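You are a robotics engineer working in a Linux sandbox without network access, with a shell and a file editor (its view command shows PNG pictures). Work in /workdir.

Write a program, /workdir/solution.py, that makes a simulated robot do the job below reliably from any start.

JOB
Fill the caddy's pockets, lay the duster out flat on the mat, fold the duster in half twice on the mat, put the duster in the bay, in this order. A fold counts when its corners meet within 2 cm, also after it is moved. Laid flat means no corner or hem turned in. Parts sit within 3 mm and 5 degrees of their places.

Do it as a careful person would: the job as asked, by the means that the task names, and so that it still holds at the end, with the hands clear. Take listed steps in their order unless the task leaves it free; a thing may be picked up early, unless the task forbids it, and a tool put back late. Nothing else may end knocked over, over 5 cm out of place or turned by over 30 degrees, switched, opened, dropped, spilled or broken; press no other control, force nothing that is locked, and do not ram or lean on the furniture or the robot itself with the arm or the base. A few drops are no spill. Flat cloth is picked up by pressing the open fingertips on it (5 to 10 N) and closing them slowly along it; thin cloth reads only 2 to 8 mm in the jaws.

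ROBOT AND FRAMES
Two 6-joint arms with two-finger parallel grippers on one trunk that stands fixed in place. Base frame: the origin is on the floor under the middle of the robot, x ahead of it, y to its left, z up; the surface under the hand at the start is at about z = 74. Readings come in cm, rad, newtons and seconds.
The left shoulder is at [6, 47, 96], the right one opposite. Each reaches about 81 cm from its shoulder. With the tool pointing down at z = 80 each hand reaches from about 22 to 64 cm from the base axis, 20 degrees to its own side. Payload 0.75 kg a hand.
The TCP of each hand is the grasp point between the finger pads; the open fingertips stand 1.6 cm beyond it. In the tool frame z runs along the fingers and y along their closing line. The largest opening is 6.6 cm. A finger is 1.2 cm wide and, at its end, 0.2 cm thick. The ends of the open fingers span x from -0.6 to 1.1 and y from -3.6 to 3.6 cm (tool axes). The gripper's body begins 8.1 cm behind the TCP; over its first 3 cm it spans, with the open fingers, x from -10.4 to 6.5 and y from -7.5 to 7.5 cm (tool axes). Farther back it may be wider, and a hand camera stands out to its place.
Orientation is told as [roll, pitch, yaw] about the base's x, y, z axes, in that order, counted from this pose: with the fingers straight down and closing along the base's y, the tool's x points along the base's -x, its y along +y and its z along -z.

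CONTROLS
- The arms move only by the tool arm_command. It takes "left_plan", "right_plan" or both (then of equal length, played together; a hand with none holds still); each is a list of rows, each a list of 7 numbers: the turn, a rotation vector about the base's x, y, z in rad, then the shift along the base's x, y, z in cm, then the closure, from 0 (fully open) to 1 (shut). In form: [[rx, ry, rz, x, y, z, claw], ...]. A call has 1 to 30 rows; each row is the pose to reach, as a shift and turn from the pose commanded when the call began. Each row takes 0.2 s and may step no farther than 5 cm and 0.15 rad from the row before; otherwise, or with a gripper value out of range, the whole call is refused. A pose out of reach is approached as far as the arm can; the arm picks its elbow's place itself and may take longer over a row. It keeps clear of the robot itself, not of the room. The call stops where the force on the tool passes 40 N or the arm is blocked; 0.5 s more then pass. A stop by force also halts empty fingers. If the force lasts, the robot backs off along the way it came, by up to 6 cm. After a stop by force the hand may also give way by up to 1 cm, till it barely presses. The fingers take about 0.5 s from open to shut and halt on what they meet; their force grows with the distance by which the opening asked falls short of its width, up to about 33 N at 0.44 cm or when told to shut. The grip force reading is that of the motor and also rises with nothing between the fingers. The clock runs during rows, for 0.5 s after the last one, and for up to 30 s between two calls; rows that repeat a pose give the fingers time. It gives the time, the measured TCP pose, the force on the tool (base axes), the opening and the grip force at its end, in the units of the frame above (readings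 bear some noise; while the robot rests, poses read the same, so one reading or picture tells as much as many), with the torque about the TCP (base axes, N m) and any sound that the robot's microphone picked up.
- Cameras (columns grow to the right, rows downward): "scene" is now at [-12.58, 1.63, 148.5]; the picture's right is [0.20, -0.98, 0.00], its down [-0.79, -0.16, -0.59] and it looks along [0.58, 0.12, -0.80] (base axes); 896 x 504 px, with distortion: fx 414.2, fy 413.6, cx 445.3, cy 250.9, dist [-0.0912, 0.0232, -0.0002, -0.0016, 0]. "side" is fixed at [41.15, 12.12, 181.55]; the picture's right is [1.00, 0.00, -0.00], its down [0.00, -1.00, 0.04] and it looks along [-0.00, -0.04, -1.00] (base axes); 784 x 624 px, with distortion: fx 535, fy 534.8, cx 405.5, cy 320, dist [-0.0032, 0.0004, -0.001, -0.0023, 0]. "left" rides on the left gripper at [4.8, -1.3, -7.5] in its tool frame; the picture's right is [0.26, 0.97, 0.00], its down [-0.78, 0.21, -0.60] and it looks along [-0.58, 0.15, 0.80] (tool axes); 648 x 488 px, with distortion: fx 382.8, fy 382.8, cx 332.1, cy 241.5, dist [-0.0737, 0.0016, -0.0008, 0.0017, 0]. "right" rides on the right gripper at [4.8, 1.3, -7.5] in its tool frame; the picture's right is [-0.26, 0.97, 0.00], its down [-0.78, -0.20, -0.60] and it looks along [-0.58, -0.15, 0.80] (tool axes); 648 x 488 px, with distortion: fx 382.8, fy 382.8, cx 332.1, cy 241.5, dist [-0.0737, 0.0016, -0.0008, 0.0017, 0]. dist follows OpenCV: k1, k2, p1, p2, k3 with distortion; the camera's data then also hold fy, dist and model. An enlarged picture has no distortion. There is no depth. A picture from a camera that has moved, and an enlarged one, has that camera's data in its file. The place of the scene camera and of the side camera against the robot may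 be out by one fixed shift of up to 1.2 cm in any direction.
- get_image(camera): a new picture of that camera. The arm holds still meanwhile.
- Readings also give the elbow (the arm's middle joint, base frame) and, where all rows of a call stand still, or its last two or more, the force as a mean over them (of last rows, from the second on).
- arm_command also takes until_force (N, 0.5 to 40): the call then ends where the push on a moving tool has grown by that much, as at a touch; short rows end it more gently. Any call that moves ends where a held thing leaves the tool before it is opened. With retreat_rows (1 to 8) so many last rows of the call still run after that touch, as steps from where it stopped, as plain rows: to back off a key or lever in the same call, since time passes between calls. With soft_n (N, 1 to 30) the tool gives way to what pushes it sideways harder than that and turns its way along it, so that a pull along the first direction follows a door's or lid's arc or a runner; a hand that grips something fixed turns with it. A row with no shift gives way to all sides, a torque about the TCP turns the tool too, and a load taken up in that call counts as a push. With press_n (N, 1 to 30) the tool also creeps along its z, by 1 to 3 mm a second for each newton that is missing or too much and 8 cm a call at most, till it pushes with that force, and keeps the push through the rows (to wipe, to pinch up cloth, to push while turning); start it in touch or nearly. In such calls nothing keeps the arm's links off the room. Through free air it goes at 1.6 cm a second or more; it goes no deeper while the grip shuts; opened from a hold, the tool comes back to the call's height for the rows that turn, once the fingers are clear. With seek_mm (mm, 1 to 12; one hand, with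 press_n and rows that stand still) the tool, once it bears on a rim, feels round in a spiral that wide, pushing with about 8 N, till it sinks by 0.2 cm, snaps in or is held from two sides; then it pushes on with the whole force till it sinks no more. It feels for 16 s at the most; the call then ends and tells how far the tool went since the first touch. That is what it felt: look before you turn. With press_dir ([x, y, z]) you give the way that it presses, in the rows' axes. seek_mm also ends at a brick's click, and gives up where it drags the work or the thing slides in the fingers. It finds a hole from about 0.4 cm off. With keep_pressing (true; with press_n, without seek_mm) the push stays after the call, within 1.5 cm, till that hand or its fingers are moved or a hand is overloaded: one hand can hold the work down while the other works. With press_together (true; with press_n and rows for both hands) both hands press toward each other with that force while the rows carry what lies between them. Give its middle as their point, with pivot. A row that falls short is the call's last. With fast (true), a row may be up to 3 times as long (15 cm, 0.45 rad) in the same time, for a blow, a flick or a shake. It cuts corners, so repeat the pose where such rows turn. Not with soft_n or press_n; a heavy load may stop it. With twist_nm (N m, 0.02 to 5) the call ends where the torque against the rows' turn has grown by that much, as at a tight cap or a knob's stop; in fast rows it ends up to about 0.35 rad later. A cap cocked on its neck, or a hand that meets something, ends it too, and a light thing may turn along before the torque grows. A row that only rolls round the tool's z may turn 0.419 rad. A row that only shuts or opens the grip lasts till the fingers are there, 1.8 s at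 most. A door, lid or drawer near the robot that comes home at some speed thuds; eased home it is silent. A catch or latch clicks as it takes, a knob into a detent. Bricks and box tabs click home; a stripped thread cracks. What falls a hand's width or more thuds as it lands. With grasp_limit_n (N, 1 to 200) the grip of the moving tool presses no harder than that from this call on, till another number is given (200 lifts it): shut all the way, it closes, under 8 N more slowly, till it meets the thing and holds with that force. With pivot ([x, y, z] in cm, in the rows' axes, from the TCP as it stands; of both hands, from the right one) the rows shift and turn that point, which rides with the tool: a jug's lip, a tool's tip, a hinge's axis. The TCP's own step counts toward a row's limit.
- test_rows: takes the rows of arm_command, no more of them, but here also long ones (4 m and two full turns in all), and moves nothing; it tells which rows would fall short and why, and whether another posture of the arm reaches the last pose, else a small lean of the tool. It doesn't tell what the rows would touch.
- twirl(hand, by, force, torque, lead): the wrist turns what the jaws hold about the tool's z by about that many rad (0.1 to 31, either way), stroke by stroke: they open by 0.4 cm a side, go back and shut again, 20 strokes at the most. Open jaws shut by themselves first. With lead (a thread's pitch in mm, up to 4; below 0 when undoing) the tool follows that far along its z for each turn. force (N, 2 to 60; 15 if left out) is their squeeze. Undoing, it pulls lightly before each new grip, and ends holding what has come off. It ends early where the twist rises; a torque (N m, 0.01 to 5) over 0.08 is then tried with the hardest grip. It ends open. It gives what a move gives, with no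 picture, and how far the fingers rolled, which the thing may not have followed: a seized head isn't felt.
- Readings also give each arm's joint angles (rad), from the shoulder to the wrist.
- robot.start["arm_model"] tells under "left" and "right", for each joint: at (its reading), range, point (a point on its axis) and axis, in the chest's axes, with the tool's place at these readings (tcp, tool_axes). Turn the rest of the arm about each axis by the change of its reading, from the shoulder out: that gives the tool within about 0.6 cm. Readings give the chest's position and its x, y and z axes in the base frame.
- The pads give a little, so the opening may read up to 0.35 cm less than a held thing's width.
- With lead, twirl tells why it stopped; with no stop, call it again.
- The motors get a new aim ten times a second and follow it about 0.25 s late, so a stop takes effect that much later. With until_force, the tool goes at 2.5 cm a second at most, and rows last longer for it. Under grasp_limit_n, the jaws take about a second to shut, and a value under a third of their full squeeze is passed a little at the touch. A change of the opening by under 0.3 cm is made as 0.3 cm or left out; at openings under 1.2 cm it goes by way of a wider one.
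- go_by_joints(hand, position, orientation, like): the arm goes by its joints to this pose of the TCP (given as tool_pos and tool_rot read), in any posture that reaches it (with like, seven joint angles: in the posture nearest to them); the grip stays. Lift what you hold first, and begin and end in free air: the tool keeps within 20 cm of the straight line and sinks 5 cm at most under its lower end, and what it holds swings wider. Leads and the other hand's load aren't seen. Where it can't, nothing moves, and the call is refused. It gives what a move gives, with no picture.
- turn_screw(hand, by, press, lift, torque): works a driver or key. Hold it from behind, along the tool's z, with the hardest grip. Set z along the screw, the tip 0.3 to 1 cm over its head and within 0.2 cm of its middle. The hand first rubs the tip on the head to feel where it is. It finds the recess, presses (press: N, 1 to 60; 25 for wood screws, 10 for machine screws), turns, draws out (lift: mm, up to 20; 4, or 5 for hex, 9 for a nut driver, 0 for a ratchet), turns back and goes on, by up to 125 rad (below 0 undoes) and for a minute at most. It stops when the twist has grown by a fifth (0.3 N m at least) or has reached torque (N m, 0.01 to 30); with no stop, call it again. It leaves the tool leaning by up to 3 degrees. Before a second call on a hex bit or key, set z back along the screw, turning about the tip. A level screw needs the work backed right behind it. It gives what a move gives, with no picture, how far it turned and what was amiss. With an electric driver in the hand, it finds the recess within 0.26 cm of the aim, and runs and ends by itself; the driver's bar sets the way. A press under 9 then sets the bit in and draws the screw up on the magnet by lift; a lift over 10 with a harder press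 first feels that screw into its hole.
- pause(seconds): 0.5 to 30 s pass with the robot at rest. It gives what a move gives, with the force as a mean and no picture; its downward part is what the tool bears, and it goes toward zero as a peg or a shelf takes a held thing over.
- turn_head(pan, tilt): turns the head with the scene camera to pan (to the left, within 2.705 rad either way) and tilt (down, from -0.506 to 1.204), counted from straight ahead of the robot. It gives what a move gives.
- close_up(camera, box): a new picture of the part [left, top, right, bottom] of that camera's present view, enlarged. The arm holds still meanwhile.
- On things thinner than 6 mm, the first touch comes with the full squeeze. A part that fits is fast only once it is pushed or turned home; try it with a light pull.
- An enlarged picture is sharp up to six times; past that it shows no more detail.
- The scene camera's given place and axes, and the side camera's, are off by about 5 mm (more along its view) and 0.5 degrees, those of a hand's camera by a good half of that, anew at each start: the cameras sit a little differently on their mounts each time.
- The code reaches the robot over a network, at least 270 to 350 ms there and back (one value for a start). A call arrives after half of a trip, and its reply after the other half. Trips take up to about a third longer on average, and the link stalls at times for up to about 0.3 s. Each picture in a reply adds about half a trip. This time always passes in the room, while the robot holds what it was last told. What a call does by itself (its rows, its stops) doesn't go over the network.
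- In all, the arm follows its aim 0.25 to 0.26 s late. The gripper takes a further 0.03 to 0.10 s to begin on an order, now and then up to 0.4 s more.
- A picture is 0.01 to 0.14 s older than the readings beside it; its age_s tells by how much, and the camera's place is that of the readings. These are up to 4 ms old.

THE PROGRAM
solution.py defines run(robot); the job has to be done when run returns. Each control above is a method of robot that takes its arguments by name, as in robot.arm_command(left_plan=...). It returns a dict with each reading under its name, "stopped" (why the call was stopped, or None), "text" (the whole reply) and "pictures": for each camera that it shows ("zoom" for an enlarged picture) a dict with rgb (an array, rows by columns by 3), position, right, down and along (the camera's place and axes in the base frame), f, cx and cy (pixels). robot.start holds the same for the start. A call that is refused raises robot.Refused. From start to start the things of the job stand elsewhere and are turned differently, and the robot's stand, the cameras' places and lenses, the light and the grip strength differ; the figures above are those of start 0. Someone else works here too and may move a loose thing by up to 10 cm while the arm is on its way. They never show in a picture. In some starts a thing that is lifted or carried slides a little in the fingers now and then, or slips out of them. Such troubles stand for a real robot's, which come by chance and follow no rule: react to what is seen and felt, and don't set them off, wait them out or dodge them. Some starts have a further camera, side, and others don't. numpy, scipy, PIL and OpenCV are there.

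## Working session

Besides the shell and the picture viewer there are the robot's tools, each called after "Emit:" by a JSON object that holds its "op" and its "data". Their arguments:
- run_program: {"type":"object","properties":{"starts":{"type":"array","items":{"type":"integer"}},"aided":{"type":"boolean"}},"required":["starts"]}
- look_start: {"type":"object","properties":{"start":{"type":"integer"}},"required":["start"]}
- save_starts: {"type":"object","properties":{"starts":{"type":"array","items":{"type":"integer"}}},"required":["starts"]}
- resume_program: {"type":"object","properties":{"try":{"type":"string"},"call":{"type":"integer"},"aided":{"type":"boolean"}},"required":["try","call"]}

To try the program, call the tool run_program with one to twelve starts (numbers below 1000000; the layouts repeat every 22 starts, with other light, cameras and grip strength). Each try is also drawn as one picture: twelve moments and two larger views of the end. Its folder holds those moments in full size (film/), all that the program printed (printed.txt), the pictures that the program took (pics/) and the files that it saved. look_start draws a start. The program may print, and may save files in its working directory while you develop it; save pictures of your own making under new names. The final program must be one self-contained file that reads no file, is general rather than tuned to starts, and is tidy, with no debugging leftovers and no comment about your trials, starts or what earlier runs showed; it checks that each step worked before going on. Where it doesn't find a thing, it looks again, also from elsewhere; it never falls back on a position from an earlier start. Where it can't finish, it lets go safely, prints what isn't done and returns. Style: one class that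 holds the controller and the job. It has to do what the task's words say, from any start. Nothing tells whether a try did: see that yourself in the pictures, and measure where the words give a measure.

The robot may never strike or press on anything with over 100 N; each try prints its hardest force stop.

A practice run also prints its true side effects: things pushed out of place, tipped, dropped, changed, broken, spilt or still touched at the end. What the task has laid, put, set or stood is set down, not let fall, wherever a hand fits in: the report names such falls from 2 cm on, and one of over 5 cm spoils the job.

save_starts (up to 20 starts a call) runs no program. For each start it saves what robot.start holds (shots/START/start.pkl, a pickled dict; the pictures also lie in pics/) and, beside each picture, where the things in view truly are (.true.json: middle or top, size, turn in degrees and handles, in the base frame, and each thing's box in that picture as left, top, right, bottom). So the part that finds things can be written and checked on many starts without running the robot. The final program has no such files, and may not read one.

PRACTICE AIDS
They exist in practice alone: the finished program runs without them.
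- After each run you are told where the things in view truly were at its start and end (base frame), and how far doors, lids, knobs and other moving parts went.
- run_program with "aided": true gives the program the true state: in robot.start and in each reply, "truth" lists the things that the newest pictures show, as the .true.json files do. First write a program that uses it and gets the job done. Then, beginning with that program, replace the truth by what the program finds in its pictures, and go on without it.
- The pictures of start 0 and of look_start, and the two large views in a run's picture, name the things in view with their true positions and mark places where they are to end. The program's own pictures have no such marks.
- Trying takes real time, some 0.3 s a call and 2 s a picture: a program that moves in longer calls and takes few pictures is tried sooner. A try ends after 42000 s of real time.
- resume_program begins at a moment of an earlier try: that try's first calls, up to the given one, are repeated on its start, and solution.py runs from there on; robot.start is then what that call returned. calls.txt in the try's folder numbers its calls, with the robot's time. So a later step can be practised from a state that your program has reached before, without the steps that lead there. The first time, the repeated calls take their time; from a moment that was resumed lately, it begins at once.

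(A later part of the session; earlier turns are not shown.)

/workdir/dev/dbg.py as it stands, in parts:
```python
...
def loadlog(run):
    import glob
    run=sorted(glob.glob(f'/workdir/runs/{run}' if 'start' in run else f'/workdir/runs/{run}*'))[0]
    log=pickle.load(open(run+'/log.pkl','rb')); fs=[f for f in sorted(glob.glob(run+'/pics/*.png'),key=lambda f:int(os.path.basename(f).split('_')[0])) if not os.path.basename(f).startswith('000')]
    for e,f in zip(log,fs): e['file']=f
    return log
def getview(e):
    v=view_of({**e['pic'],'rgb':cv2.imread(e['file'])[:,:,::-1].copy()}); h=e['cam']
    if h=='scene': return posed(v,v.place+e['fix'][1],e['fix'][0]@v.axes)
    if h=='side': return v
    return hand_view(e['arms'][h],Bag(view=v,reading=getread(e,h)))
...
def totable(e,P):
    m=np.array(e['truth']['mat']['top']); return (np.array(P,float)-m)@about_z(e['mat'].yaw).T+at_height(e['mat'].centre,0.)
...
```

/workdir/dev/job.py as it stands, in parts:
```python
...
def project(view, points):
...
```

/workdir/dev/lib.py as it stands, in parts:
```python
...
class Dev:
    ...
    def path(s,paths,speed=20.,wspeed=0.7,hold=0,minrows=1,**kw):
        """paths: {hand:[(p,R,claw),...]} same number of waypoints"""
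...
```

```bash
cd /workdir; cat src/d_ctrl.py; cat dev/z1.py dev/cl3.py dev/pa.py dev/dbg.py dev/lib.py
```

```text
# ---------------------------------------------------------------- the job

class CaddyJob:
    """The controller of the two arms and the cameras, and the job that they do."""

    def __init__(self, robot):
        self.robot = robot
        self.state = robot.start
        chest = np.array(self.state["chest position"], float)
        self.arms = {hand: arm_shape(self.state["arm_model"][hand], chest, SIDE[hand]) for hand in SIDE}
        self.aim = {hand: self.reading(hand) for hand in SIDE}
        self.gap = {hand: self.state[hand + "_opening"] for hand in SIDE}
        self.frame = {name: view_of(picture) for name, picture in self.state["pictures"].items()}
        self.scene_fix = (np.eye(3), np.zeros(3))
        self.shots = {hand: [] for hand in SIDE}
        self.mat = None
        self.caddy = None
        self.found = {}
        self.doubted = set()
        self.handled = Counter()
        self.laid = None
        self.dice = np.random.default_rng(0)

    # ------------------------------------------------------------ moving

    def call(self, control, **arguments):
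        reply = getattr(self.robot, control)(**arguments)
        if "left_tool_pos" in reply:
            self.state = reply
        return reply

    def note(self, text):
        print(text)

    def reading(self, hand):
        return (np.array(self.state[hand + "_tool_pos"], float),
                Rotation.from_euler("xyz", self.state[hand + "_tool_rot"]).as_matrix() @ DOWNWARD)

    def pose(self, hand):
        """Where the tool really is."""
        return true_pose(self.arms[hand], *self.reading(hand))

    def goal(self, hand):
        """Where the tool is told to be; it trails this by friction and load."""
        return true_pose(self.arms[hand], *self.aim[hand])

    def opening(self, hand):
        return self.state[hand + "_opening"]

    def travel(self, paths, speed=18.0, rows=1, rest=0, **options):
        """Lead hands through waypoints (place, axes, gap); None keeps a value. True unless stopped."""
        route = [{hand: (*self.goal(hand), self.gap[hand]) for hand in paths}]
        for points in zip(*paths.values()):
            ends = {hand: [old if new is None else new for old, new in zip(route[-1][hand], (*point, None, None, None))]
                    for hand, point in zip(paths, points)}
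            route += rows_between(self.arms, route[-1], ends, speed * ROW_TIME, 0.13, rows)
        plan, last = [], {hand: (*self.aim[hand], self.gap[hand]) for hand in paths}
        for row in route[1:]:
            ends = {hand: (*motor_pose(self.arms[hand], place, axes), gap) for hand, (place, axes, gap) in row.items()}
            plan += rows_between(self.arms, last, ends, 4.9, 0.146, 1)
            last = ends
        plan += plan[-1:] * rest
        return all(self.play(plan[first:first + 30], options) for first in range(0, len(plan), 30))

    def play(self, rows, options):
        plans = {hand + "_plan": [] for hand in rows[0]}
        for row in rows:
            for hand, (place, axes, gap) in row.items():
                change = np.r_[turn_of(axes @ self.aim[hand][1].T), place - self.aim[hand][0]]
                plans[hand + "_plan"].append([*change.tolist(), float(np.clip(1 - gap / FULL_GAP, 0, 1))])
        reply = self.call("arm_command", **plans, **options)
        stopped = reply["stopped"] or "out of reach" in reply["text"]
        if stopped:
            self.call("pause", seconds=0.5)
        for hand, (place, axes, gap) in rows[-1].items():
            self.aim[hand] = self.reading(hand) if stopped else (place, axes)
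            self.gap[hand] = gap
        return not stopped

    def move(self, hand, place=None, axes=None, gap=None, **options):
        return self.travel({hand: [(place, axes, gap)]}, **options)

    def shift(self, hand, offset, **options):
        return self.move(hand, self.goal(hand)[0] + offset, **options)

    def making_up(self, hand, pose):
        """The command for a pose, with what the tool now lacks of its command added."""
        now, goal = self.pose(hand), self.goal(hand)
        return goal[0] + pose[0] - now[0], pose[1] @ now[1].T @ goal[1]

    def steer(self, hand, pose, **options):
        return self.move(hand, *self.making_up(hand, pose), rest=1, **options)

    def park(self, *hands):
        """Take hands up and out of the scene camera's view of the table."""
        paths = {}
        for hand in hands:
            place, axes = self.goal(hand)
            home = self.arms[hand].shoulder + [24.0, 6.0 * SIDE[hand], 6.0]
            above = np.r_[place[:2], max(place[2], TABLE + 15)]
            paths[hand] = [(above, axes), (), (home, tool_axes(0.0), FULL_GAP)]
        self.travel(paths, speed=22, rest=1)
        for hand in hands:
            if norm(self.reading(hand)[0] - self.aim[hand][0]) > 1.2:
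                self.call("pause", seconds=0.5)
                self.aim[hand] = self.reading(hand)

    # ------------------------------------------------------------ looking

    def grab(self, camera, box=None):
        if box is None:
            self.frame[camera] = view_of(self.call("get_image", camera=camera)["pictures"][camera])
            return self.frame[camera]
        return view_of(self.call("close_up", camera=camera, box=box)["pictures"]["zoom"])

    def levelled(self, view):
        rotation, shift = self.scene_fix
        return posed(view, view.place + shift, rotation @ view.axes)

    def scene(self, points=None):
        """A picture of the scene camera: all of its view, or enlarged round these points."""
        if points is None:
            return self.levelled(self.grab("scene"))
        whole = self.levelled(self.frame["scene"])
        pixels = project(whole, points).reshape(-1, 2)
        size = np.array(whole.rgb.shape[1::-1])
        low = np.clip(pixels.min(0), 0, size - 40)
        high = np.clip(pixels.max(0), low + 39, size)
        return self.levelled(self.grab("scene", [int(value) for value in np.r_[low, high]]))

    def shoot(self, hand):
        return Bag(view=self.grab(hand), reading=self.reading(hand))

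    def glance(self, hand):
        return hand_view(self.arms[hand], self.shoot(hand))

    # ------------------------------------------------------------ calibrating

    def find_table(self):
        """Face the mat and level the scene camera on it."""
        for pan, tilt in ((-0.1, 0.9), (0.4, 0.8), (-0.6, 0.8), (0.0, 0.6)):
            self.call("turn_head", pan=pan, tilt=tilt)
            self.call("pause", seconds=0.5)
            self.mat = find_mat(self.scene())
            if self.mat is None:
                continue
            view = self.scene(at_height(square(self.mat.centre, 22), 0.0))
            found = align_to_mat(view, self.mat, at_height(self.mat.centre, 0.0), True)
            if found:
                self.scene_fix = (found[0].axes @ view.axes.T, found[0].place - view.place)
                return True
        return False

    def mat_viewpoints(self, hand, count):
        """Poses, as unlike one another as can be, from which the hand's camera sees the mat."""
        arm, rng, poses = self.arms[hand], np.random.default_rng(0), []
        for _ in range(4000):
            place = at_height(self.mat.centre + rng.uniform([-22, -40], [12, 40]), rng.uniform(17, 27))
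            axes = tool_axes(heading(place - arm.shoulder) + rng.uniform(-1.3, 1.3), rng.uniform(-0.3, 0.7))
            sight = axes @ [-0.45, 0, 0.89]
            spot = place[:2] - sight[:2] * (place[2] - TABLE + 3) / sight[2]
            if (np.abs(spot - self.mat.centre).max() < 14 and place[0] > 27 and place[1] * SIDE[hand] > -14
                    and reaches(arm, place, axes, 1.5)):
                poses.append((place, axes))
        angles = np.array([inverse(arm, *pose) for pose in poses]) * [2, 1, 1, 1, 1, 0.6]
        chosen = [int(norm(angles - np.median(angles, 0)).argmin())]
        while len(chosen) < count:
            chosen.append(int(norm(angles[:, None] - angles[chosen]).min(1).argmax()))
        order = chosen[:1]
        while len(order) < count:
            order.append(min(set(chosen) - set(order), key=lambda k: norm(angles[k] - angles[order[-1]])))
        return [poses[k] for k in order]

    def refit_arm(self, hand):
        """Find the joint offsets, base shift and camera mount that explain all pictures of the mat."""
        arm, shots = self.arms[hand], self.shots[hand]
        doubt = np.repeat([0.04, 0.04, 0.9, 0.3, 0.006], 3)

        def residuals(errors):
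            parts = [errors / doubt]
            for shot in shots:
                view = hand_view(arm, shot, errors)
                parts += [turn_of(view.axes @ shot.true.axes.T) / 0.0015, (view.place - shot.true.place) / 0.06]
            return np.concatenate(parts)

        fit = least_squares(residuals, arm.errors, loss="soft_l1", f_scale=2.0, x_scale=doubt)
        arm.errors = fit.x
        return float(np.median(np.abs(fit.fun[15:])))

    def calibrate(self, hand):
        arm = self.arms[hand]
        for place, axes in self.mat_viewpoints(hand, 8):
            self.move(hand, place, axes, FULL_GAP, speed=22, rest=3)
            shot = self.shoot(hand)
            found = align_to_mat(hand_view(arm, shot), self.mat, self.pose(hand)[0], len(self.shots[hand]) < 3)
            if found:
                shot.true = found[0]
                self.shots[hand].append(shot)
                spread = self.refit_arm(hand)
        return len(self.shots[hand]) >= 5 and spread < 1.5
from pa import *
import traceback
class Z(P3):
    limit=6900; plan={}; far=None
    def has_time(s): return time.time()-s.t0<s.limit
    def nxt(s,name):
        v=getattr(s,name); s.handled[name]+=1; return v[(s.handled[name]-1)%len(v)]
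    def corners(s): return s.to_table(s.truth['duster']['own_corners'])
    def spread_of(s): C=s.corners(); return norm(C[:,None]-C[None]).max()
    def err1(s,tag):
        C=s.corners(); E=[C[b]-C[a] for a,b in zip(s.far,s.near)]; s.note('ERR',tag,*E,'top %.1f'%(s.truth['duster']['top_z']-74)); return max(map(norm,E))
    def err4(s,tag):
        C=s.corners(); o=C[s.far[0]]; s.log[-1]['err']=(tag,s.far,s.near); s.dump()
        s.note('ERR',tag,'max %.1f'%s.spread_of(),'top %.1f'%(s.truth['duster']['top_z']-74),'| inL',C[s.near[0]]-o,'| inR',C[s.near[1]]-o,'| outR',C[s.far[1]]-o)
    def pinch(s,poses,*a,**k):
        ok=super().pinch(poses,*a,**k)
        if not ok: s.note('MISSED')
        return ok
    def open_further(s,d,passes):
        s.first_force,s.hem_along=s.pin; k=super().open_further(d,passes); s.first_force=4; s.note('PASS',k); return k
    def spread(s,d,hold,way,on_mat): s.note('SPREAD',way,on_mat,'F' if hold.facing else 'A'); super().spread(d,hold,way,on_mat)
    def trail(s,d,h,p): s.note('TRAIL',h); super().trail(d,h,p)
    def fold_lengthwise(s,poses):
        s.note('FOLD1'); C=s.corners(); o=np.argsort(-C[:,0]); s.far=sorted(o[:2],key=lambda k:-C[k,1]); s.near=sorted(o[2:],key=lambda k:-C[k,1])
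        super().fold_lengthwise(poses)
    def lead_packet(s,h,*a,**k):
        super().lead_packet(h,*a,**k); s.note('  laid',h,s.tip(h),s.pose(h)[1][:,2],s.opening(h))
    def scoop(s,h,*a,**k):
        ok=super().scoop(h,*a,**k); s.note('SCOOP',h,ok); return ok
    def packet_look(s,tag,c=None,floor=0.):
        if c is None: d=s.see_duster(); c=d.shape.centre
        h=L if c[1]>8 else R_
        s.tag='pk'; v=s.scene(box(c,13,1.)); d=find_duster(v,square(c,13),floor+.4); s.err4(tag)
        if s.spread_of()<6:
            s.move(h,*s.viewpoint(h,c),FULL_GAP,speed=22,rest=3); s.tag='pkh'; d=find_duster(s.glance(h),square(c,13),floor+.4); s.log[-1]['err']=(tag,s.far,s.near); s.park(h)
            if d: s.note('  hand',d.shape.sides,d.shape.blunt,'%.2f %.2f'%(d.shape.stray,d.shape.skew),is_packet(d.shape),d.shape.centre-c)
        s.tag=None
        return d.shape if d and s.spread_of()<5 and d.shape.sides.max()<20 else None
    def tidy(s,p):
        along,lift,roll=s.nxt('td'); y=p.corners[2:,1].mean(); h=L if y>3 else R_; s.note('TIDY',along,lift,roll,h)
        if not s.scoop(h,p,0.,along): return
        start=s.tip(h)[:2]; run=9 if lift>5 else 7; end=np.array([start[0],max(start[1]-run,s.mat.centre[1]-17)]); back=start[1]-end[1]
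        s.lead_packet(h,end,0.,((max(back-1.5,lift-1),lift,.5*roll),(2.,3.6,roll),(0,1.2,roll)),9); s.let_go([h],np.array([0,-2.]))
        s.laid=[end+[side*CLOTH/4,0] for side in(1,-1)]
    def back_to_mat(s,p):
        along,roll=s.nxt('bk'); h=R_; s.note('BACK',along,roll)
        if not s.scoop(h,p,FLOOR,along): return False
        end=np.array([max(s.mat.centre[0]-9.5,37)+along,min(s.mat.centre[1]-7,1)]); a=s.tip(h)[:2]
        s.carry({h:[(a+[0,3],9,tool_axes(p.yaw)),(a+[0,7],19,tool_axes(0.)),(end+[0,12],18,tool_axes(0.),(0,1)),(end+[0,19],15.5,tool_axes(0.),(0,1))]},speed=12,rest=3)
        s.lead_packet(h,end,0.,((17,12.5,.3*roll),(7,8.5,.7*roll),(1.5,3.4,roll),(0,1.2,roll))); s.let_go([h],np.array([0,-2.])); return True
    def packet_loop(s):
        p=s.packet_look('fold2')
        for k in range(3):
            if not(p and s.has_time()): return
            s.tidy(p); p=s.packet_look('tidy')
            if not(p and s.has_time()): return
            along,height,roll=s.nxt('st'); s.note('STOW',along,height,roll); s.locate_caddy()
            if not s.scoop(R_,p,0.,along): return
            s.lay_in_bay(p,height,roll,along); p=s.packet_look('bay',s.bay_centre(),FLOOR)
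            if p: s.note('  over',(np.abs((p.corners-s.bay_centre())@s.caddy[1][:2,:2])-BAY_HALF).max(0))
            if not(p and s.has_time()) or k==2 or not s.back_to_mat(p): return
            p=s.packet_look('back')
    def round_(s):
        poses=s.lay_flat()
        if not poses: return
        s.fold_lengthwise(poses); sh=s.see_shape(); e=s.err1('fold1'); s.log[-1]['err']=('fold1',s.far,s.near); s.note('  strip',is_strip(sh),s.is_on_mat(sh))
        for _ in range(3):
            if e>3.2 or not has_shape(sh,CLOTH/2,CLOTH,2.6): return
            roll=s.nxt('f2'); s.note('FOLD2',roll); s.fold_across(sh,roll); sh=s.see_shape()
            if sh.sides.max()<22: return s.packet_loop()
            e=s.err1('still strip')
    def cycle(s):
        bad=0
        while s.has_time() and bad<4:
            try: s.round_()
            except Exception:
                bad+=1; traceback.print_exc(file=s.out); s.out.flush(); s.travel({h:[(None,None,4.)] for h in SIDE}); s.park(*SIDE)
        s.see_duster()
STARTS=[0,1,3,5,6,7,8,9,10,13,14,16]
def rot(v,i): i%=len(v); return v[i:]+v[:i]
def config(j,n):
    i=STARTS.index(n) if n in STARTS else n
    j.pin=[(4,3.3),(7,3.3),(4,2.75),(7,2.75)][i%4]; j.f2=rot([.6,.9],i)
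    j.td=rot([(3.5,4,.6),(0,9,.6),(3.5,9,.6),(0,4,.6),(3.5,9,.9)],i); j.st=rot([(0,7,.6),(3.5,7,.6),(3.5,10,.6),(3.5,7,0.),(0,7,0.),(3.5,5.5,.4)],i//2+i)
    j.bk=rot([(0,.6),(3.5,.6),(3.5,.9)],i)
def main(j):
    config(j,start_no()); setup(j); j.note('PARTS',j.fill_caddy()); j.cycle()
from dbg import *
import job
class D3(Dbg):
    def play(s,rows,o):
        ok=super().play(rows,o)
        if 'short' in s.state['text']: s.note('   SHORT',' | '.join(l for l in s.state['text'].split('\n') if 'short' in l)[:300])
        return ok
    def take_up(s,hs):
        super().take_up(hs); s.note('  up',*[f"{h[0]} {s.tip(h)} o={s.opening(h)} g={s.state[h+'_grasp_force']}" for h in hs])
    def come_down(s,poses,*a):
        super().come_down(poses,*a)
        for h,(p,R) in poses.items(): s.plan.setdefault(h,p+tip_offset(R)); s.plan.setdefault(h+'y',R[:,1])
        s.dump()
        s.note('  at',*[f"{h[0]} e={s.pose(h)[0]-p} lean={np.degrees(np.arcsin(-R[2,0])):.0f} F={s.state[h+'_wrist_force'][2]}" for h,(p,R) in poses.items()])
    def smooth_out(s,hs,*a):
        s.note('  down',*[f"{h[0]} {s.tip(h)} o={s.opening(h)}" for h in hs]); super().smooth_out(hs,*a)
    def pull_taut(s,hold,*a):
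        super().pull_taut(hold,*a); s.note('  width %.1f'%hold.width)
    def best_pair(s,*a):
        b=super().best_pair(*a); s.note('pair',b and (round(b.merit,2),b.way)); return b
    def see_duster(s):
        d=super().see_duster(); s.plan={}
        if d is None: s.note('LOOK none'); return d
        s.log[-1]['plan']=s.plan; s.log[-1]['laid']=s.laid; s.log[-1]['tag']='duster'; s.dump()
        r=d.shape; t=s.truth.get('duster'); x=''
        if t:
            C=np.array(t['own_corners']); D=norm(C[:,None]-C[None]); x=f'true {t["lies_open"]} top {t["top_z"]-74:.1f} {[round(float(D[i,k]),1) for i,k in((0,1),(1,2),(2,3),(3,0),(0,2),(1,3))]}'
        s.note(f'LOOK {d.area/CLOTH**2:.2f} at',r.centre-s.mat.centre,r.sides,'%.0f'%np.degrees(r.yaw),r.blunt,'%.2f %.2f'%(r.stray,r.skew),x); s.save(f's{s.n}.pkl'); return d
    def dump(s): pickle.dump(s.log,open('log.pkl','wb'))
    def save(s,name):
        for v in s.frame.values(): v.maps.clear()
        pickle.dump({k:v for k,v in vars(s).items() if k not in('robot','out','log','shots')},open(name,'wb'))
from cl3 import *
TN=dict(zip([p.name for p in PARTS],['small screw pot','spare push switch','spare lock relay','fuse case','pocket torch','pocket line tester','lens cleaner bottle']))
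class P3(D3):
    def tr(s,p):
        t=s.truth.get(TN[p.name]); return t and f"true {s.to_table(t['centre'])[:2]} foot {t['foot_top_z'][0]-74:.1f} yaw {t['yaw']} tilt {t['tilt']}"
    def survey(s):
        s.tag='survey'; ok=super().survey(); s.log[-1]['found']=dict(s.found); s.log[-1]['caddy']=s.caddy; s.dump(); s.save(f's{s.n}.pkl')
        s.note('SURVEY',''.join('S' if s.is_seated(p) else '-' if p.name not in s.found else 'u' if s.found[p.name][1][2,2]>.9 else 'F' for p in PARTS),s.caddy and s.caddy[0][:2])
        for p in PARTS:
            t=s.truth.get(TN[p.name])
            if t and (p.name not in s.found or t['tilt']>3 or norm(placed(s.found[p.name],p.height/2*UP)-s.to_table(t['centre']))>.3): s.note('   !!',p.name,s.found.get(p.name,[0])[0],s.tr(p))
        return ok
    def move_part(s,pl):
        s.note('MOVE',pl.part.name,pl.hand,'seat' if pl.rim else 'aside',f'cost {pl.cost:.1f} lean {np.degrees(np.arcsin(-pl.grip[1][2,0])):.0f} w {pl.width}',s.found[pl.part.name][0][:2],pl.target[0][:2]); s.tag='pick '+pl.part.name; super().move_part(pl)
    def pick(s,pl):
        h=super().pick(pl); s.note('  picked',h,pl.held and pl.held[0]-undone(pl.grip)[0],s.opening(pl.hand),s.tr(pl.part)); s.tag='put '+pl.part.name; return h
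    def check_hold(s,pl,v):
        held=pl.held; h=super().check_hold(pl,v); s.log[-1].update(held=held,held2=pl.held,caddy=s.caddy,hand=pl.hand); s.dump(); return h
    def put(s,pl,*a):
        ok=super().put(pl,*a); s.note('  put',ok,s.opening(pl.hand)); return ok
    def recognise(s,v,h):
        old=set(s.found); super().recognise(v,h)
        if s.log[-1]['cam']!='scene': s.note('  handlook',set(s.found)-old)
import sys,time,pickle,os
from job import *
np.set_printoptions(precision=2, suppress=True, linewidth=200)
cv2.setNumThreads(1)
class Dbg(CaddyJob):
    def __init__(s,robot):
        s.out=open('log.txt','w'); s.n=0; s.t0=time.time(); s.truth={}; s.log=[]; s.tag=None
        st=robot.start
        if 'arm_model' not in st:
            s.robot=robot; return
        s.keep(st); super().__init__(robot)
    def keep(s,r):
        for t in r.get('truth') or []: s.truth[t['name']]=t
    def call(s,c,**k):
        r=super().call(c,**k); s.n+=1; s.keep(r)
        if r.get('stopped') and 'until_force' not in k: s.note('   STOPPED '+str(r['stopped']))
        if c in('get_image','close_up'):
            P=next(iter(r['pictures'].values()))
            s.log.append(dict(n=s.n,cam=k['camera'],tag=s.tag,pic={a:b for a,b in P.items() if a!='rgb'},read={a:b for a,b in s.state.items() if a not in('pictures','text','truth')},truth=dict(s.truth),fix=s.scene_fix,arms={h:Bag(**vars(a)) for h,a in s.arms.items()},mat=s.mat,gap=dict(s.gap)))
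            pickle.dump(s.log,open('log.pkl','wb'))
        return r
    def note(s,*a): print(f"[{s.n}|p{len(s.log)}|t{s.state['t']:.0f}|r{time.time()-s.t0:.0f}]",*a,file=s.out,flush=True)
    def show(s,tag,*hs):
        s.note(tag,*(f"{h[0]}: p={s.pose(h)[0]} e={s.pose(h)[0]-s.goal(h)[0]} F={s.state[h+'_wrist_force']} o={s.opening(h)} g={s.state[h+'_grasp_force']}" for h in hs))
    def side(s,pts):
        w=s.frame['side']; px=project(w,pts).reshape(-1,2); size=np.array(w.rgb.shape[1::-1])
        lo=np.clip(px.min(0),0,size-40); hi=np.clip(px.max(0),lo+39,size)
        return s.grab('side',[int(v) for v in np.r_[lo,hi]])
    def save(s,name=None):
        d={k:v for k,v in vars(s).items() if k not in('robot','out','log','shots')}
        pickle.dump(d,open(name or f'state{s.n}.pkl','wb')); s.note('saved state')
    def restore(s,name):
        st=s.robot.start; vars(s).update(pickle.load(open(name,'rb'))); s.t0=time.time(); s.shots={h:[] for h in SIDE}
    def off(s):
        "table frame minus true frame, at the mat"
        return np.r_[s.mat.centre-np.array(s.truth['mat']['top'][:2]),0]
    def to_table(s,P):
        P=np.array(P,float); m=np.array(s.truth['mat']['top']); return (P-m)@about_z(s.mat.yaw).T+at_height(s.mat.centre,0.)
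    def dus(s,tag=''):
        d=s.truth['duster']; s.note('duster',tag,d['own_corners'],'open',d['lies_open'],'top',d['top_z']); return s.to_table(d['own_corners'])
def box(c,r,h=0.):
    return at_height(np.array(c)[:2]+r*np.array([[1,1],[1,-1],[-1,1],[-1,-1.]]),h)
def loadlog(run):
    import glob
    run=sorted(glob.glob(f'/workdir/runs/{run}' if 'start' in run else f'/workdir/runs/{run}*'))[0]
    log=pickle.load(open(run+'/log.pkl','rb')); fs=[f for f in sorted(glob.glob(run+'/pics/*.png'),key=lambda f:int(os.path.basename(f).split('_')[0])) if not os.path.basename(f).startswith('000')]
    for e,f in zip(log,fs): e['file']=f
    return log
def getview(e):
    v=view_of({**e['pic'],'rgb':cv2.imread(e['file'])[:,:,::-1].copy()}); h=e['cam']
    if h=='scene': return posed(v,v.place+e['fix'][1],e['fix'][0]@v.axes)
    if h=='side': return v
    return hand_view(e['arms'][h],Bag(view=v,reading=getread(e,h)))
def getread(e,h): return np.array(e['read'][h+'_tool_pos']),Rotation.from_euler('xyz',e['read'][h+'_tool_rot']).as_matrix()@DOWNWARD
def getpose(e,h): return true_pose(e['arms'][h],*getread(e,h))
def totable(e,P):
    m=np.array(e['truth']['mat']['top']); return (np.array(P,float)-m)@about_z(e['mat'].yaw).T+at_height(e['mat'].centre,0.)
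L,R_=LEFT,RIGHT
def start_no(): 
    import re
    return int(re.search(r'start(\d+)',os.getcwd()).group(1))
def setup(j):
    f=f'/workdir/cache/{start_no()}.pkl'; os.makedirs('/workdir/cache',exist_ok=True)
    j.park(L,R_)
    if os.path.exists(f):
        j.mat,j.scene_fix,errs,j.frame['scene']=pickle.load(open(f,'rb')); j.call('turn_head',pan=-0.1,tilt=0.9)
        for h in SIDE: j.arms[h].errors=errs[h]
    else:
        assert j.find_table()
        for h in (R_,L):
            j.tag='cal'; ok=j.calibrate(h); a=j.arms[h].errors
            j.note(h,ok,len(j.shots[h]),'%.2f'%j.refit_arm(h),np.degrees(a[:6]),a[6:12],np.degrees(a[12:])); j.park(h)
        j.frame['scene'].maps.clear()
        pickle.dump((j.mat,j.scene_fix,{h:j.arms[h].errors for h in SIDE},j.frame['scene']),open(f,'wb'))
    j.tag=None
def guarded(cls,body):
    def run(robot):
        import traceback
        j=cls(robot)
        try: body(j)
        except Exception: traceback.print_exc(file=j.out); j.out.flush(); print('EXC')
    return run
import time, pickle, numpy as np, cv2
from scipy.spatial.transform import Rotation as Rot, Slerp
np.set_printoptions(precision=2, suppress=True, linewidth=200)
R0=np.diag([-1.,1,-1])
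SH={'left':np.array([6,47,96.]),'right':np.array([6,-47,96.])}
def rv(v): return Rot.from_rotvec(v).as_matrix()
def lg(R): return Rot.from_matrix(R).as_rotvec()
def tool(yaw=0,tilt=0,az=None):
    """yaw of the tool, then leaning so that fingers point toward azimuth az"""
    az=yaw if az is None else az
    return rv(tilt*np.array([np.sin(az),-np.cos(az),0]))@rv([0,0,yaw])@R0
def rad_az(h,p): return np.arctan2(p[1]-SH[h][1],p[0]-SH[h][0])
def need_tilt(h,p,lim=58.5):
    az=rad_az(h,p)
    for t in np.arange(0,1.4,0.02):
        w=np.array(p)-20*tool(az,t)[:,2]
        if np.linalg.norm(w-SH[h])<lim: return t
    return None
class Dev:
    def __init__(s,robot):
        s.r=robot; s.last=None; s.n=0; s.log=[]; s.t0=time.time(); s.truth={}
        st=robot.start
        s.take(st)
        if s.last is None: s.call('pause',seconds=0.5)
        s.cmd={h:s.pose(h) for h in SH}
        s.claw={h:(1. if s.last[h+'_grasp_force']>5 else max(0,1-s.last[h+'_opening']/6.59)) for h in SH}
    def take(s,r):
        if 'left_tool_pos' in r: s.last=r
        for t in r.get('truth') or []: s.truth[t['name']]=t
    def call(s,name,**k):
        r=getattr(s.r,name)(**k); s.n+=1; s.take(r); return r
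    def pose(s,h):
        return np.array(s.last[h+'_tool_pos']),Rot.from_euler('xyz',s.last[h+'_tool_rot']).as_matrix()@R0
    def show(s,tag,*hs):
        L=s.last
        print(f"[{s.n}] t={L['t']} real={time.time()-s.t0:.0f} {tag}",*(f"{h[0]}: p={s.pose(h)[0]} e={s.pose(h)[0]-s.cmd[h][0]} F={L[h+'_wrist_force']} o={L[h+'_opening']} g={L[h+'_grasp_force']}" for h in hs),L['stopped'] or '',flush=True)
    def path(s,paths,speed=20.,wspeed=0.7,hold=0,minrows=1,**kw):
        """paths: {hand:[(p,R,claw),...]} same number of waypoints"""
        hs=list(paths); cur={h:(s.cmd[h][0],s.cmd[h][1],s.claw[h]) for h in hs}; seq={h:[] for h in hs}
        for i in range(len(paths[hs[0]])):
            n=minrows; nx={}
            for h in hs:
                p,R,c=(list(paths[h][i])+[None,None])[:3]
                nx[h]=(cur[h][0] if p is None else np.array(p,float),cur[h][1] if R is None else R,cur[h][2] if c is None else c)
                n=max(n,np.linalg.norm(nx[h][0]-cur[h][0])/(speed*.2),np.linalg.norm(lg(nx[h][1]@cur[h][1].T))/(wspeed*.2))
            n=int(np.ceil(n-1e-6))
            for h in hs:
                a,b=cur[h],nx[h]; w=lg(b[1]@a[1].T)
                for k in range(1,n+1):
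                    u=k/n; seq[h].append((a[0]+u*(b[0]-a[0]),rv(u*w)@a[1],a[2]+u*(b[2]-a[2])))
            cur=nx
        for h in hs: seq[h]+=[seq[h][-1]]*hold
        N=len(seq[hs[0]])
        for i in range(0,N,30):
            k={h+'_plan':[[*map(float,lg(R@s.cmd[h][1].T)),*map(float,p-s.cmd[h][0]),float(np.clip(c,0,1))] for p,R,c in seq[h][i:i+30]] for h in hs}
            r=s.call('arm_command',**k,**kw)
            for h in hs:
                p,R,c=seq[h][min(N,i+30)-1]; s.cmd[h]=(p,R); s.claw[h]=c
                if r['stopped'] or 'press_n' in kw or 'soft_n' in kw: s.cmd[h]=s.pose(h)
            if r['stopped']: break
        return r
    def go(s,h,p=None,R=None,c=None,**kw): return s.path({h:[(p,R,c)]},**kw)
    def settle(s,h,p,R,n=1):
        for i in range(n):
            m,M=s.pose(h); s.go(h,s.cmd[h][0]+(p-m),R@M.T@s.cmd[h][1])
    def pic(s,cam,box=None,tag=None):
        r=s.call('get_image',camera=cam) if box is None else s.call('close_up',camera=cam,box=[int(b) for b in box])
        P=r['pictures'][cam if box is None else 'zoom']
        s.log.append(dict(n=s.n,cam=cam,tag=tag,pic={k:v for k,v in P.items() if k!='rgb'},read={k:v for k,v in s.last.items() if k not in('pictures','text')},truth=dict(s.truth),cmd=dict(s.cmd)))
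        pickle.dump(s.log,open('log.pkl','wb'))
        return P
    def look(s,cam,c,half,tag=None):
        P=s.full[cam]; u=project(P,np.array([c],float))[0]; d=(np.array(c)-P['position'])@P['along']; r=half*P['f']/d
        H,W=P['rgb'].shape[:2]
        return s.pic(cam,[max(0,u[0]-r*1.25),max(0,u[1]-r),min(W,u[0]+r*1.25),min(H,u[1]+r)],tag)
    def dus(s,tag=''):
        d=s.truth['duster']; print('   duster',tag,{k:v for k,v in d.items() if k not in('name','corners','box')},flush=True); return np.array(d['own_corners'])
def project(P,X):
    d=np.asarray(X,float)-P['position']; z=d@P['along']; x=d@P['right']/z; y=d@P['down']/z
    if 'dist' in P:
        k1,k2,p1,p2,k3=P['dist']; r2=x*x+y*y; g=1+k1*r2+k2*r2*r2+k3*r2**3
        x,y=x*g+2*p1*x*y+p2*(r2+2*x*x),y*g+p1*(r2+2*y*y)+2*p2*x*y
    return np.stack([P['f']*x+P['cx'],P.get('fy',P['f'])*y+P['cy']],-1)

L,Rr='left','right'
def wrap(a): return (a+np.pi)%(2*np.pi)-np.pi
def unit(v): v=np.array(v,float); return v/np.linalg.norm(v)
def reach_pose(h,p,yaw,lim=58.5):
    for t in np.arange(0,1.5,0.02):
        R=tool(yaw,t)
        if np.linalg.norm(np.array(p)-20*R[:,2]-SH[h])<lim: return R
    return tool(yaw,0.8)
def near_yaw(h,p,yaw):
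    az=rad_az(h,p); return az+wrap(2*(yaw-az))/2
def pinch(d,h,p,yaw,gap=3.6,z0=82,depth=0.8,pics=False):
    yaw=near_yaw(h,p,yaw); R=reach_pose(h,[p[0],p[1],76],yaw); c=1-gap/6.59
    tip=np.array([p[0],p[1],74.]); q=tip-1.6*R[:,2]
    cur=d.cmd[h][0]
    d.path({h:[([cur[0],cur[1],max(cur[2],z0+3)],None,None),([q[0],q[1],z0+3],R,c),([q[0],q[1],77.5],R,c)]})
    m=d.pose(h)[0]
    d.go(h,d.cmd[h][0]+[q[0]-m[0],q[1]-m[1],-3.5],until_force=6,speed=6); d.show('touch',h)
    d.go(h,d.cmd[h][0]+[0,0,-depth],hold=1); d.show('press',h)
    if pics: d.pic(h)
    d.go(h,c=1,minrows=7,hold=2); d.show('pinch',h)
    return yaw
def release(d,hs,gap=3.0,up=8):
    d.path({h:[(None,None,1-gap/6.59)] for h in hs},minrows=3,hold=1)
    d.path({h:[(d.cmd[h][0]+[0,0,up],None,None)] for h in hs})
def park(d):
    d.path({L:[([30,50,100],tool(0),0)],Rr:[([30,-50,100],tool(0),0)]},speed=24)
def top(d,c=(45,0),half=26,tag=None): return d.look('side',[c[0],c[1],74],half,tag)
```

```bash
cd /workdir; for s in 0 1 3 5 6 7 8 9 10 13 14 16; do echo "== $s"; grep -E "ERR|FOLD2|TIDY|STOW|BACK|over" runs/052_start$s/log.txt | cut -c1-170; done
```

```text
== 0
[465|p60|t1073|r4187] ERR fold1 [-0.6  -0.09  0.  ] [-0.9   0.01  0.  ] top 1.9
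[465|p60|t1073|r4187] FOLD2 0.6
[486|p63|t1118|r4389] ERR fold2 max 2.1 top 2.7 | inL [-0.01 -0.5  -0.1 ] | inR [-0.4   0.21 -0.2 ] | outR [ 1.08 -1.32 -0.2 ]
[489|p64|t1127|r4402] TIDY 3.5 4 0.6 left
[502|p66|t1152|r4498] ERR tidy max 2.1 top 3.1 | inL [ 0.21  0.9  -0.2 ] | inR [-0.18  1.4  -0.3 ] | outR [ 1.3  -0.12 -0.3 ]
[505|p67|t1160|r4511] STOW 0 7 0.6
[645|p76|t1526|r6508] ERR fold1 [-1.09  0.42 -0.1 ] [-2.04 -2.87  0.4 ] top 2.5
== 1
[472|p57|t1070|r4221] ERR fold1 [-0.9  -0.41  0.  ] [-0.69 -0.91  0.  ] top 2.0
[472|p57|t1070|r4221] FOLD2 0.9
[493|p60|t1120|r4444] ERR fold2 max 2.6 top 2.8 | inL [-1.4   0.49  0.3 ] | inR [-1.6  -0.01  0.  ] | outR [-0.88 -2.01  0.1 ]
[496|p61|t1128|r4455] TIDY 0 9 0.6 left
[508|p63|t1152|r4564] ERR tidy max 2.5 top 2.9 | inL [-1.11  1.79  0.3 ] | inR [-1.21  1.39 -0.1 ] | outR [-0.6 -0.6  0. ]
[511|p64|t1161|r4576] STOW 3.5 7 0.6
== 3
[615|p68|t1426|r5446] ERR fold1 [-0.3  0.1 -0.2] [-1.4  -0.41 -0.2 ] top 2.6
[615|p68|t1426|r5446] FOLD2 0.6
[639|p71|t1522|r6012] ERR fold2 max 3.1 top 3.4 | inL [-0.6  0.6 -0.2] | inR [-1.    0.19 -0.3 ] | outR [-1.88 -2.21 -0.3 ]
[642|p72|t1532|r6027] TIDY 3.5 9 0.6 left
[653|p74|t1554|r6149] ERR tidy max 3.4 top 3.1 | inL [-0.51  0.8  -0.2 ] | inR [-1.    0.49 -0.3 ] | outR [-2.18 -2.22 -0.3 ]
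[657|p75|t1564|r6169] STOW 3.5 7 0.0
== 5
[216|p49|t470|r1216] ERR fold1 [-0.7  0.4 -0.1] [-1.4  -0.49  0.  ] top 2.1
[216|p49|t470|r1216] FOLD2 0.9
[238|p52|t522|r1422] ERR fold2 max 3.4 top 2.7 | inL [ 0.1  0.5 -0.8] | inR [-2.41 -1.59 -1.3 ] | outR [ 0.99 -1.4  -1.3 ]
[241|p53|t531|r1431] TIDY 0 4 0.6 left
[254|p55|t556|r1525] ERR tidy max 3.4 top 2.8 | inL [ 0.1  0.7 -0.8] | inR [-2.61 -1.29 -1.2 ] | outR [ 0.79 -1.3  -1.2 ]
[257|p56|t566|r1538] STOW 0 7 0.0
[274|p58|t600|r1682] ERR bay max 2.0 top 3.1 | inL [ 0.2  0.4 -0.3] | inR [-1.   0.6 -0.8] | outR [ 0.7 -0.5 -0.9]
[277|p59|t607|r1693]   over [-1.75 -1.21]
[277|p59|t607|r1693] BACK 0 0.6
== 6
[267|p45|t583|r1700] ERR fold1 [-0.   0.5 -1.5] [-1.1 -0.   0. ] top 1.9
[267|p45|t583|r1700] FOLD2 0.6
[284|p46|t633|r1967] ERR still strip [ 0.3  0.3 -1.6] [-0.7 -0.4 -0.1] top 3.8
[350|p51|t783|r2673] ERR fold1 [-0.7  0.7 -0.2] [-1.5  0.1 -0.2] top 2.0
[350|p51|t783|r2673] FOLD2 0.9
[366|p52|t831|r2863] ERR still strip [-0.1  1.1 -0.4] [-1.9  -1.81 -0.4 ] top 4.6
[472|p59|t1067|r3927] ERR fold1 [-0.4 -1.1  0. ] [-2.4  -1.71 -1.6 ] top 2.8
[524|p63|t1180|r4490] ERR fold1 [-0.9  0.9  0. ] [-0.3 -0.  -1.1] top 3.5
[524|p63|t1180|r4490] FOLD2 0.6
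[539|p64|t1225|r4700] ERR still strip [-0.8  0.8  0. ] [-0.2  0.1 -1. ] top 3.8
[606|p69|t1383|r5480] ERR fold1 [-1.3 -0.  -0.1] [ 0.  -0.3 -0.9] top 3.2
[606|p69|t1383|r5480] FOLD2 0.9
[621|p70|t1426|r5697] ERR still strip [-2.2   1.19 -0.2 ] [-0.3 -1.2 -0.8] top 5.6
[672|p74|t1548|r6436] ERR fold1 [-0.8 -0.8 -0.1] [-2.2  -0.71 -0.7 ] top 1.9
[672|p74|t1548|r6436] FOLD2 0.6
[688|p75|t1586|r6634] ERR still strip [-1.9   1.29  0.  ] [-1.79 -2.7  -0.7 ] top 4.9
== 7
== 8
[373|p50|t867|r3194] ERR fold1 [-0.   0.3 -0.9] [-0.6   0.09 -0.9 ] top 1.9
[373|p50|t867|r3194] FOLD2 0.6
[396|p53|t921|r3476] ERR fold2 max 1.7 top 2.4 | inL [ 0.2  0.1 -0.9] | inR [-0.5   0.29 -0.9 ] | outR [ 0.71 -0.89 -1.2 ]
[399|p54|t930|r3487] TIDY 0 9 0.6 right
[413|p56|t957|r3595] ERR tidy max 1.7 top 2.3 | inL [ 0.3  0.4 -0.8] | inR [-0.41  0.5  -0.8 ] | outR [ 1.   -0.39 -1.2 ]
[416|p57|t966|r3611] STOW 3.5 7 0.0
[432|p59|t997|r3743] ERR bay max 2.5 top 3.7 | inL [-0.22  2.   -0.8 ] | inR [-0.73  2.29 -0.8 ] | outR [ 0.39  1.2  -1.2 ]
[435|p60|t1004|r3751]   over [-0.48 -0.6 ]
[435|p60|t1004|r3751] BACK 0 0.6
== 9
[242|p44|t502|r1407] ERR fold1 [-1.9  -0.19  0.  ] [-1.5  -0.19  0.  ] top 2.0
[242|p44|t502|r1407] FOLD2 0.9
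[257|p45|t541|r1544] ERR still strip [-1.7  -0.59  0.  ] [-2.   -0.29  0.  ] top 4.1
[383|p53|t821|r2953] ERR fold1 [-0.2 -0.1 -1.7] [-0.5  0.2  0.1] top 2.1
[383|p53|t821|r2953] FOLD2 0.6
[404|p56|t864|r3190] ERR fold2 max 2.5 top 3.8 | inL [-1.9   0.81 -1.4 ] | inR [-1.6   0.41 -1.5 ] | outR [-1.6   0.21 -1.6 ]
[408|p57|t875|r3206] TIDY 3.5 9 0.6 right
[422|p59|t901|r3349] ERR tidy max 2.9 top 3.5 | inL [-1.79  1.91 -1.1 ] | inR [-1.69  1.81 -1.5 ] | outR [-1.69  1.71 -1.6 ]
[425|p60|t909|r3363] STOW 0 7 0.0
[577|p69|t1253|r5059] ERR fold1 [-1.2  0.8 -1.1] [-0.5  0.5 -0.9] top 1.9
[577|p69|t1253|r5059] FOLD2 0.9
[598|p72|t1306|r5306] ERR fold2 max 4.3 top 2.7 | inL [ 2.6   0.69 -0.4 ] | inR [ 2.8  -0.01 -1.1 ] | outR [ 4.   -0.51 -1.6 ]
[602|p73|t1316|r5318] TIDY 0 4 0.6 right
[615|p75|t1339|r5397] ERR tidy max 4.1 top 2.8 | inL [ 2.2   1.39 -0.9 ] | inR [ 2.4   0.89 -1.5 ] | outR [ 3.6   0.19 -2.  ]
[618|p76|t1347|r5408] STOW 3.5 5.5 0.4
[633|p78|t1374|r5532] ERR bay max 3.7 top 2.9 | inL [ 1.81  2.29 -1.1 ] | inR [ 2.01  1.79 -1.6 ] | outR [ 2.9   0.89 -2.2 ]
[636|p79|t1380|r5539]   over [1.22 0.64]
[636|p79|t1380|r5539] BACK 3.5 0.6
[652|p81|t1412|r5745] ERR back max 4.6 top 3.2 | inL [ 3.91  2.29 -0.7 ] | inR [ 3.91  2.09 -1.1 ] | outR [ 3.61  1.99 -1.7 ]
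[655|p82|t1420|r5759] TIDY 3.5 9 0.9 right
[666|p84|t1440|r5852] ERR tidy max 4.3 top 3.1 | inL [ 3.31  2.69 -0.8 ] | inR [ 3.21  2.59 -1.2 ] | outR [ 3.01  2.39 -1.8 ]
[669|p85|t1448|r5865] STOW 0 7 0.6
[774|p92|t1671|r7064] ERR fold1 [-1.1 -0.1  0. ] [-0.9 -1.  -1.3] top 2.2
[774|p92|t1671|r7064] FOLD2 0.6
[790|p93|t1717|r7309] ERR still strip [-1.89  2.71  0.  ] [-1.01 -2.3  -1.6 ] top 4.7
== 10
[304|p45|t683|r2204] ERR fold1 [-1.1  0.  -0.1] [-0.9 -0.5  0.1] top 1.9
[304|p45|t683|r2204] FOLD2 0.6
[328|p48|t749|r2594] ERR fold2 max 2.4 top 2.8 | inL [-1.9  0.6 -0.5] | inR [-1.1  0.1 -0.5] | outR [-0.5 -1.4 -0.4]
[331|p49|t758|r2606] TIDY 0 4 0.6 right
[344|p51|t782|r2709] ERR tidy max 3.2 top 3.2 | inL [-2.9  1.3 -0.5] | inR [-2.2  1.1 -0.6] | outR [-1.5 -0.4 -0.5]
[347|p52|t790|r2720] STOW 0 7 0.6
[363|p54|t826|r2890] ERR bay max 4.2 top 3.5 | inL [-3.5  2.2  0.4] | inR [-2.6  2.3  0.3] | outR [-2.2  1.4  0.2]
[366|p55|t832|r2900]   over [ 1.68 -0.48]
[366|p55|t832|r2900] BACK 3.5 0.9
[383|p57|t879|r3199] ERR back max 4.7 top 2.5 | inL [-3.2  3.4  0.2] | inR [-1.7  3.   0. ] | outR [-1.7  2.4  0. ]
[386|p58|t888|r3212] TIDY 3.5 9 0.9 right
[399|p60|t912|r3326] ERR tidy max 5.5 top 2.4 | inL [-3.1  4.6  0.1] | inR [-1.6  4.4 -0.1] | outR [-1.5  4.2 -0.1]
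== 13
[420|p52|t932|r3667] ERR fold1 [-0.31  1.6  -1.9 ] [ 0.1 -0.2 -1.2] top 2.0
[420|p52|t932|r3667] FOLD2 0.9
[435|p53|t972|r3826] ERR still strip [ 0.19  1.4  -1.7 ] [ 0.2 -0.3 -1. ] top 5.3
[646|p65|t1446|r6147] ERR fold1 [-1.2   0.19 -0.4 ] [-0.19 -1.3  -2.5 ] top 2.7
[646|p65|t1446|r6147] FOLD2 0.6
[667|p68|t1490|r6513] ERR fold2 max 8.1 top 3.1 | inL [-0.4 -0.4  0. ] | inR [-2.8   0.38  0.  ] | outR [-6.27 -5.14  0.  ]
== 14
[366|p52|t836|r3069] ERR fold1 [-3.4  3.3 -1.6] [-0.7  1.4 -1. ] top 1.9
[442|p57|t1002|r3807] ERR fold1 [-5.2  2.   0.6] [-1.5  2.3  0. ] top 2.3
[714|p73|t1612|r6602] ERR fold1 [-1.   0.9  1. ] [-1.9 -0.   0. ] top 1.8
== 16
[318|p52|t733|r2433] ERR fold1 [-1.2  -0.02 -0.1 ] [-1.1   0.18  0.  ] top 2.8
[318|p52|t733|r2433] FOLD2 0.9
[333|p53|t774|r2611] ERR still strip [-2.32  0.96  0.8 ] [-1.97 -1.64  0.  ] top 3.7
[401|p58|t929|r3383] ERR fold1 [ 0.2  0.  -0.2] [-0.49 -0.41 -1.  ] top 2.1
[401|p58|t929|r3383] FOLD2 0.6
[423|p61|t975|r3587] ERR fold2 max 1.4 top 2.5 | inL [-0.1  0.2 -0.1] | inR [-1.2   0.08 -0.8 ] | outR [-0.29 -0.61 -1.1 ]
[427|p62|t985|r3599] TIDY 0 9 0.6 right
[440|p64|t1010|r3726] ERR tidy max 2.2 top 2.7 | inL [ 1.67  1.33 -0.2 ] | inR [ 1.07  1.52 -0.5 ] | outR [ 1.58  1.03 -1.1 ]
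[443|p65|t1018|r3736] STOW 0 7 0.0
[622|p76|t1419|r5657] ERR fold1 [-3.85  2.43 -0.8 ] [-2.93 -3.76  0.  ] top 3.8
[696|p81|t1590|r6657] ERR fold1 [-0.58 -1.11 -0.6 ] [-0.68 -0.91  0.  ] top 2.4
[696|p81|t1590|r6657] FOLD2 0.9
[717|p84|t1640|r6919] ERR fold2 max 5.4 top 3.4 | inL [-1.71  0.57 -0.9 ] | inR [-0.59 -0.51 -0.9 ] | outR [-4.76 -2.29 -0.9 ]
```

```bash
cd /workdir; cat dev/ps.py dev/st2.py; python3 - <<'E'
import sys; sys.path.insert(0,'dev')
from dbg import *
ims=[]
for s in (0,1,8,10,16,5):
    log=loadlog(f'052_start{s}')
    for e in log:
        if e.get('err') and e['tag']=='pkh' and e['err'][0] in('fold2','bay'):
            v=getview(e); im=v.rgb[:,:,::-1].copy(); C=totable(e,e['truth']['duster']['own_corners']); _,far,near=e['err']
            for k,c in zip([far[0],near[0],near[1],far[1]],[(0,0,255),(255,0,255),(255,0,0),(0,0,0)]): cv2.circle(im,tuple(int(a) for a in project(v,C[k])),2,c,-1)
            cv2.putText(im,f"{s} {e['err'][0]}",(5,20),0,.7,(255,255,255),2); ims.append(im)
ims=ims[:9]
while len(ims)%3: ims.append(ims[0]*0)
cv2.imwrite('v/s.png',np.vstack([np.hstack(ims[i:i+3]) for i in range(0,len(ims),3)]))
E
```

```text
"sheet of raw pictures: ps.py NNN cols start:a-b[:cams] ..."
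import sys; sys.path.insert(0,'/workdir/dev')
from dbg import *
num=sys.argv[1]; cols=int(sys.argv[2]); w=1680//cols; h=w*3//4; ims=[]
for k in sys.argv[3:]:
    k,sel,*cams=k.split(':'); a,b=map(int,sel.split('-'))
    for e in loadlog(f'{num}_start{k}'):
        if a<=e['n']<=b and (not cams or e['cam'][0] in cams[0] or e['tag'] in cams[0].split(',')):
            im=cv2.imread(e['file']); f=min(w/im.shape[1],h/im.shape[0]); im=cv2.resize(im,None,fx=f,fy=f,interpolation=cv2.INTER_AREA)[:h,:w]
            t=np.zeros((h,w,3),np.uint8); t[:im.shape[0],:im.shape[1]]=im
            for c,th in(((0,0,0),3),((255,255,255),1)): cv2.putText(t,f"{k} n{e['n']} {e['cam'][0]} {e['tag']}",(3,14),0,.5,c,th)
            ims.append(t)
ims+=[np.zeros((h,w,3),np.uint8)]*(-len(ims)%cols)
cv2.imwrite('/workdir/v/s.png',np.vstack([np.hstack(ims[i:i+cols]) for i in range(0,len(ims),cols)]))
import sys; sys.path.insert(0,'/workdir/dev')
from states import *
num=sys.argv[1]; cols=int(sys.argv[2]); n=1680//cols; ims=[]
for k in sys.argv[3:]:
    k,_,sel=k.partition(':'); E=[e for e in loadlog(f'{num}_start{k}') if e['tag']=='duster']
    if sel: a,b=map(int,sel.split('-')); E=[e for e in E if a<=e['n']<=b]
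    t=[tile(e,n,n/46,k) for e in E]; ims+=t
    if not sel: ims+=[np.zeros((n,n,3),np.uint8)]*(-len(ims)%cols)
ims+=[np.zeros((n,n,3),np.uint8)]*(-len(ims)%cols)
cv2.imwrite('/workdir/v/s.png',np.vstack([np.hstack(ims[i:i+cols]) for i in range(0,len(ims),cols)]))
```

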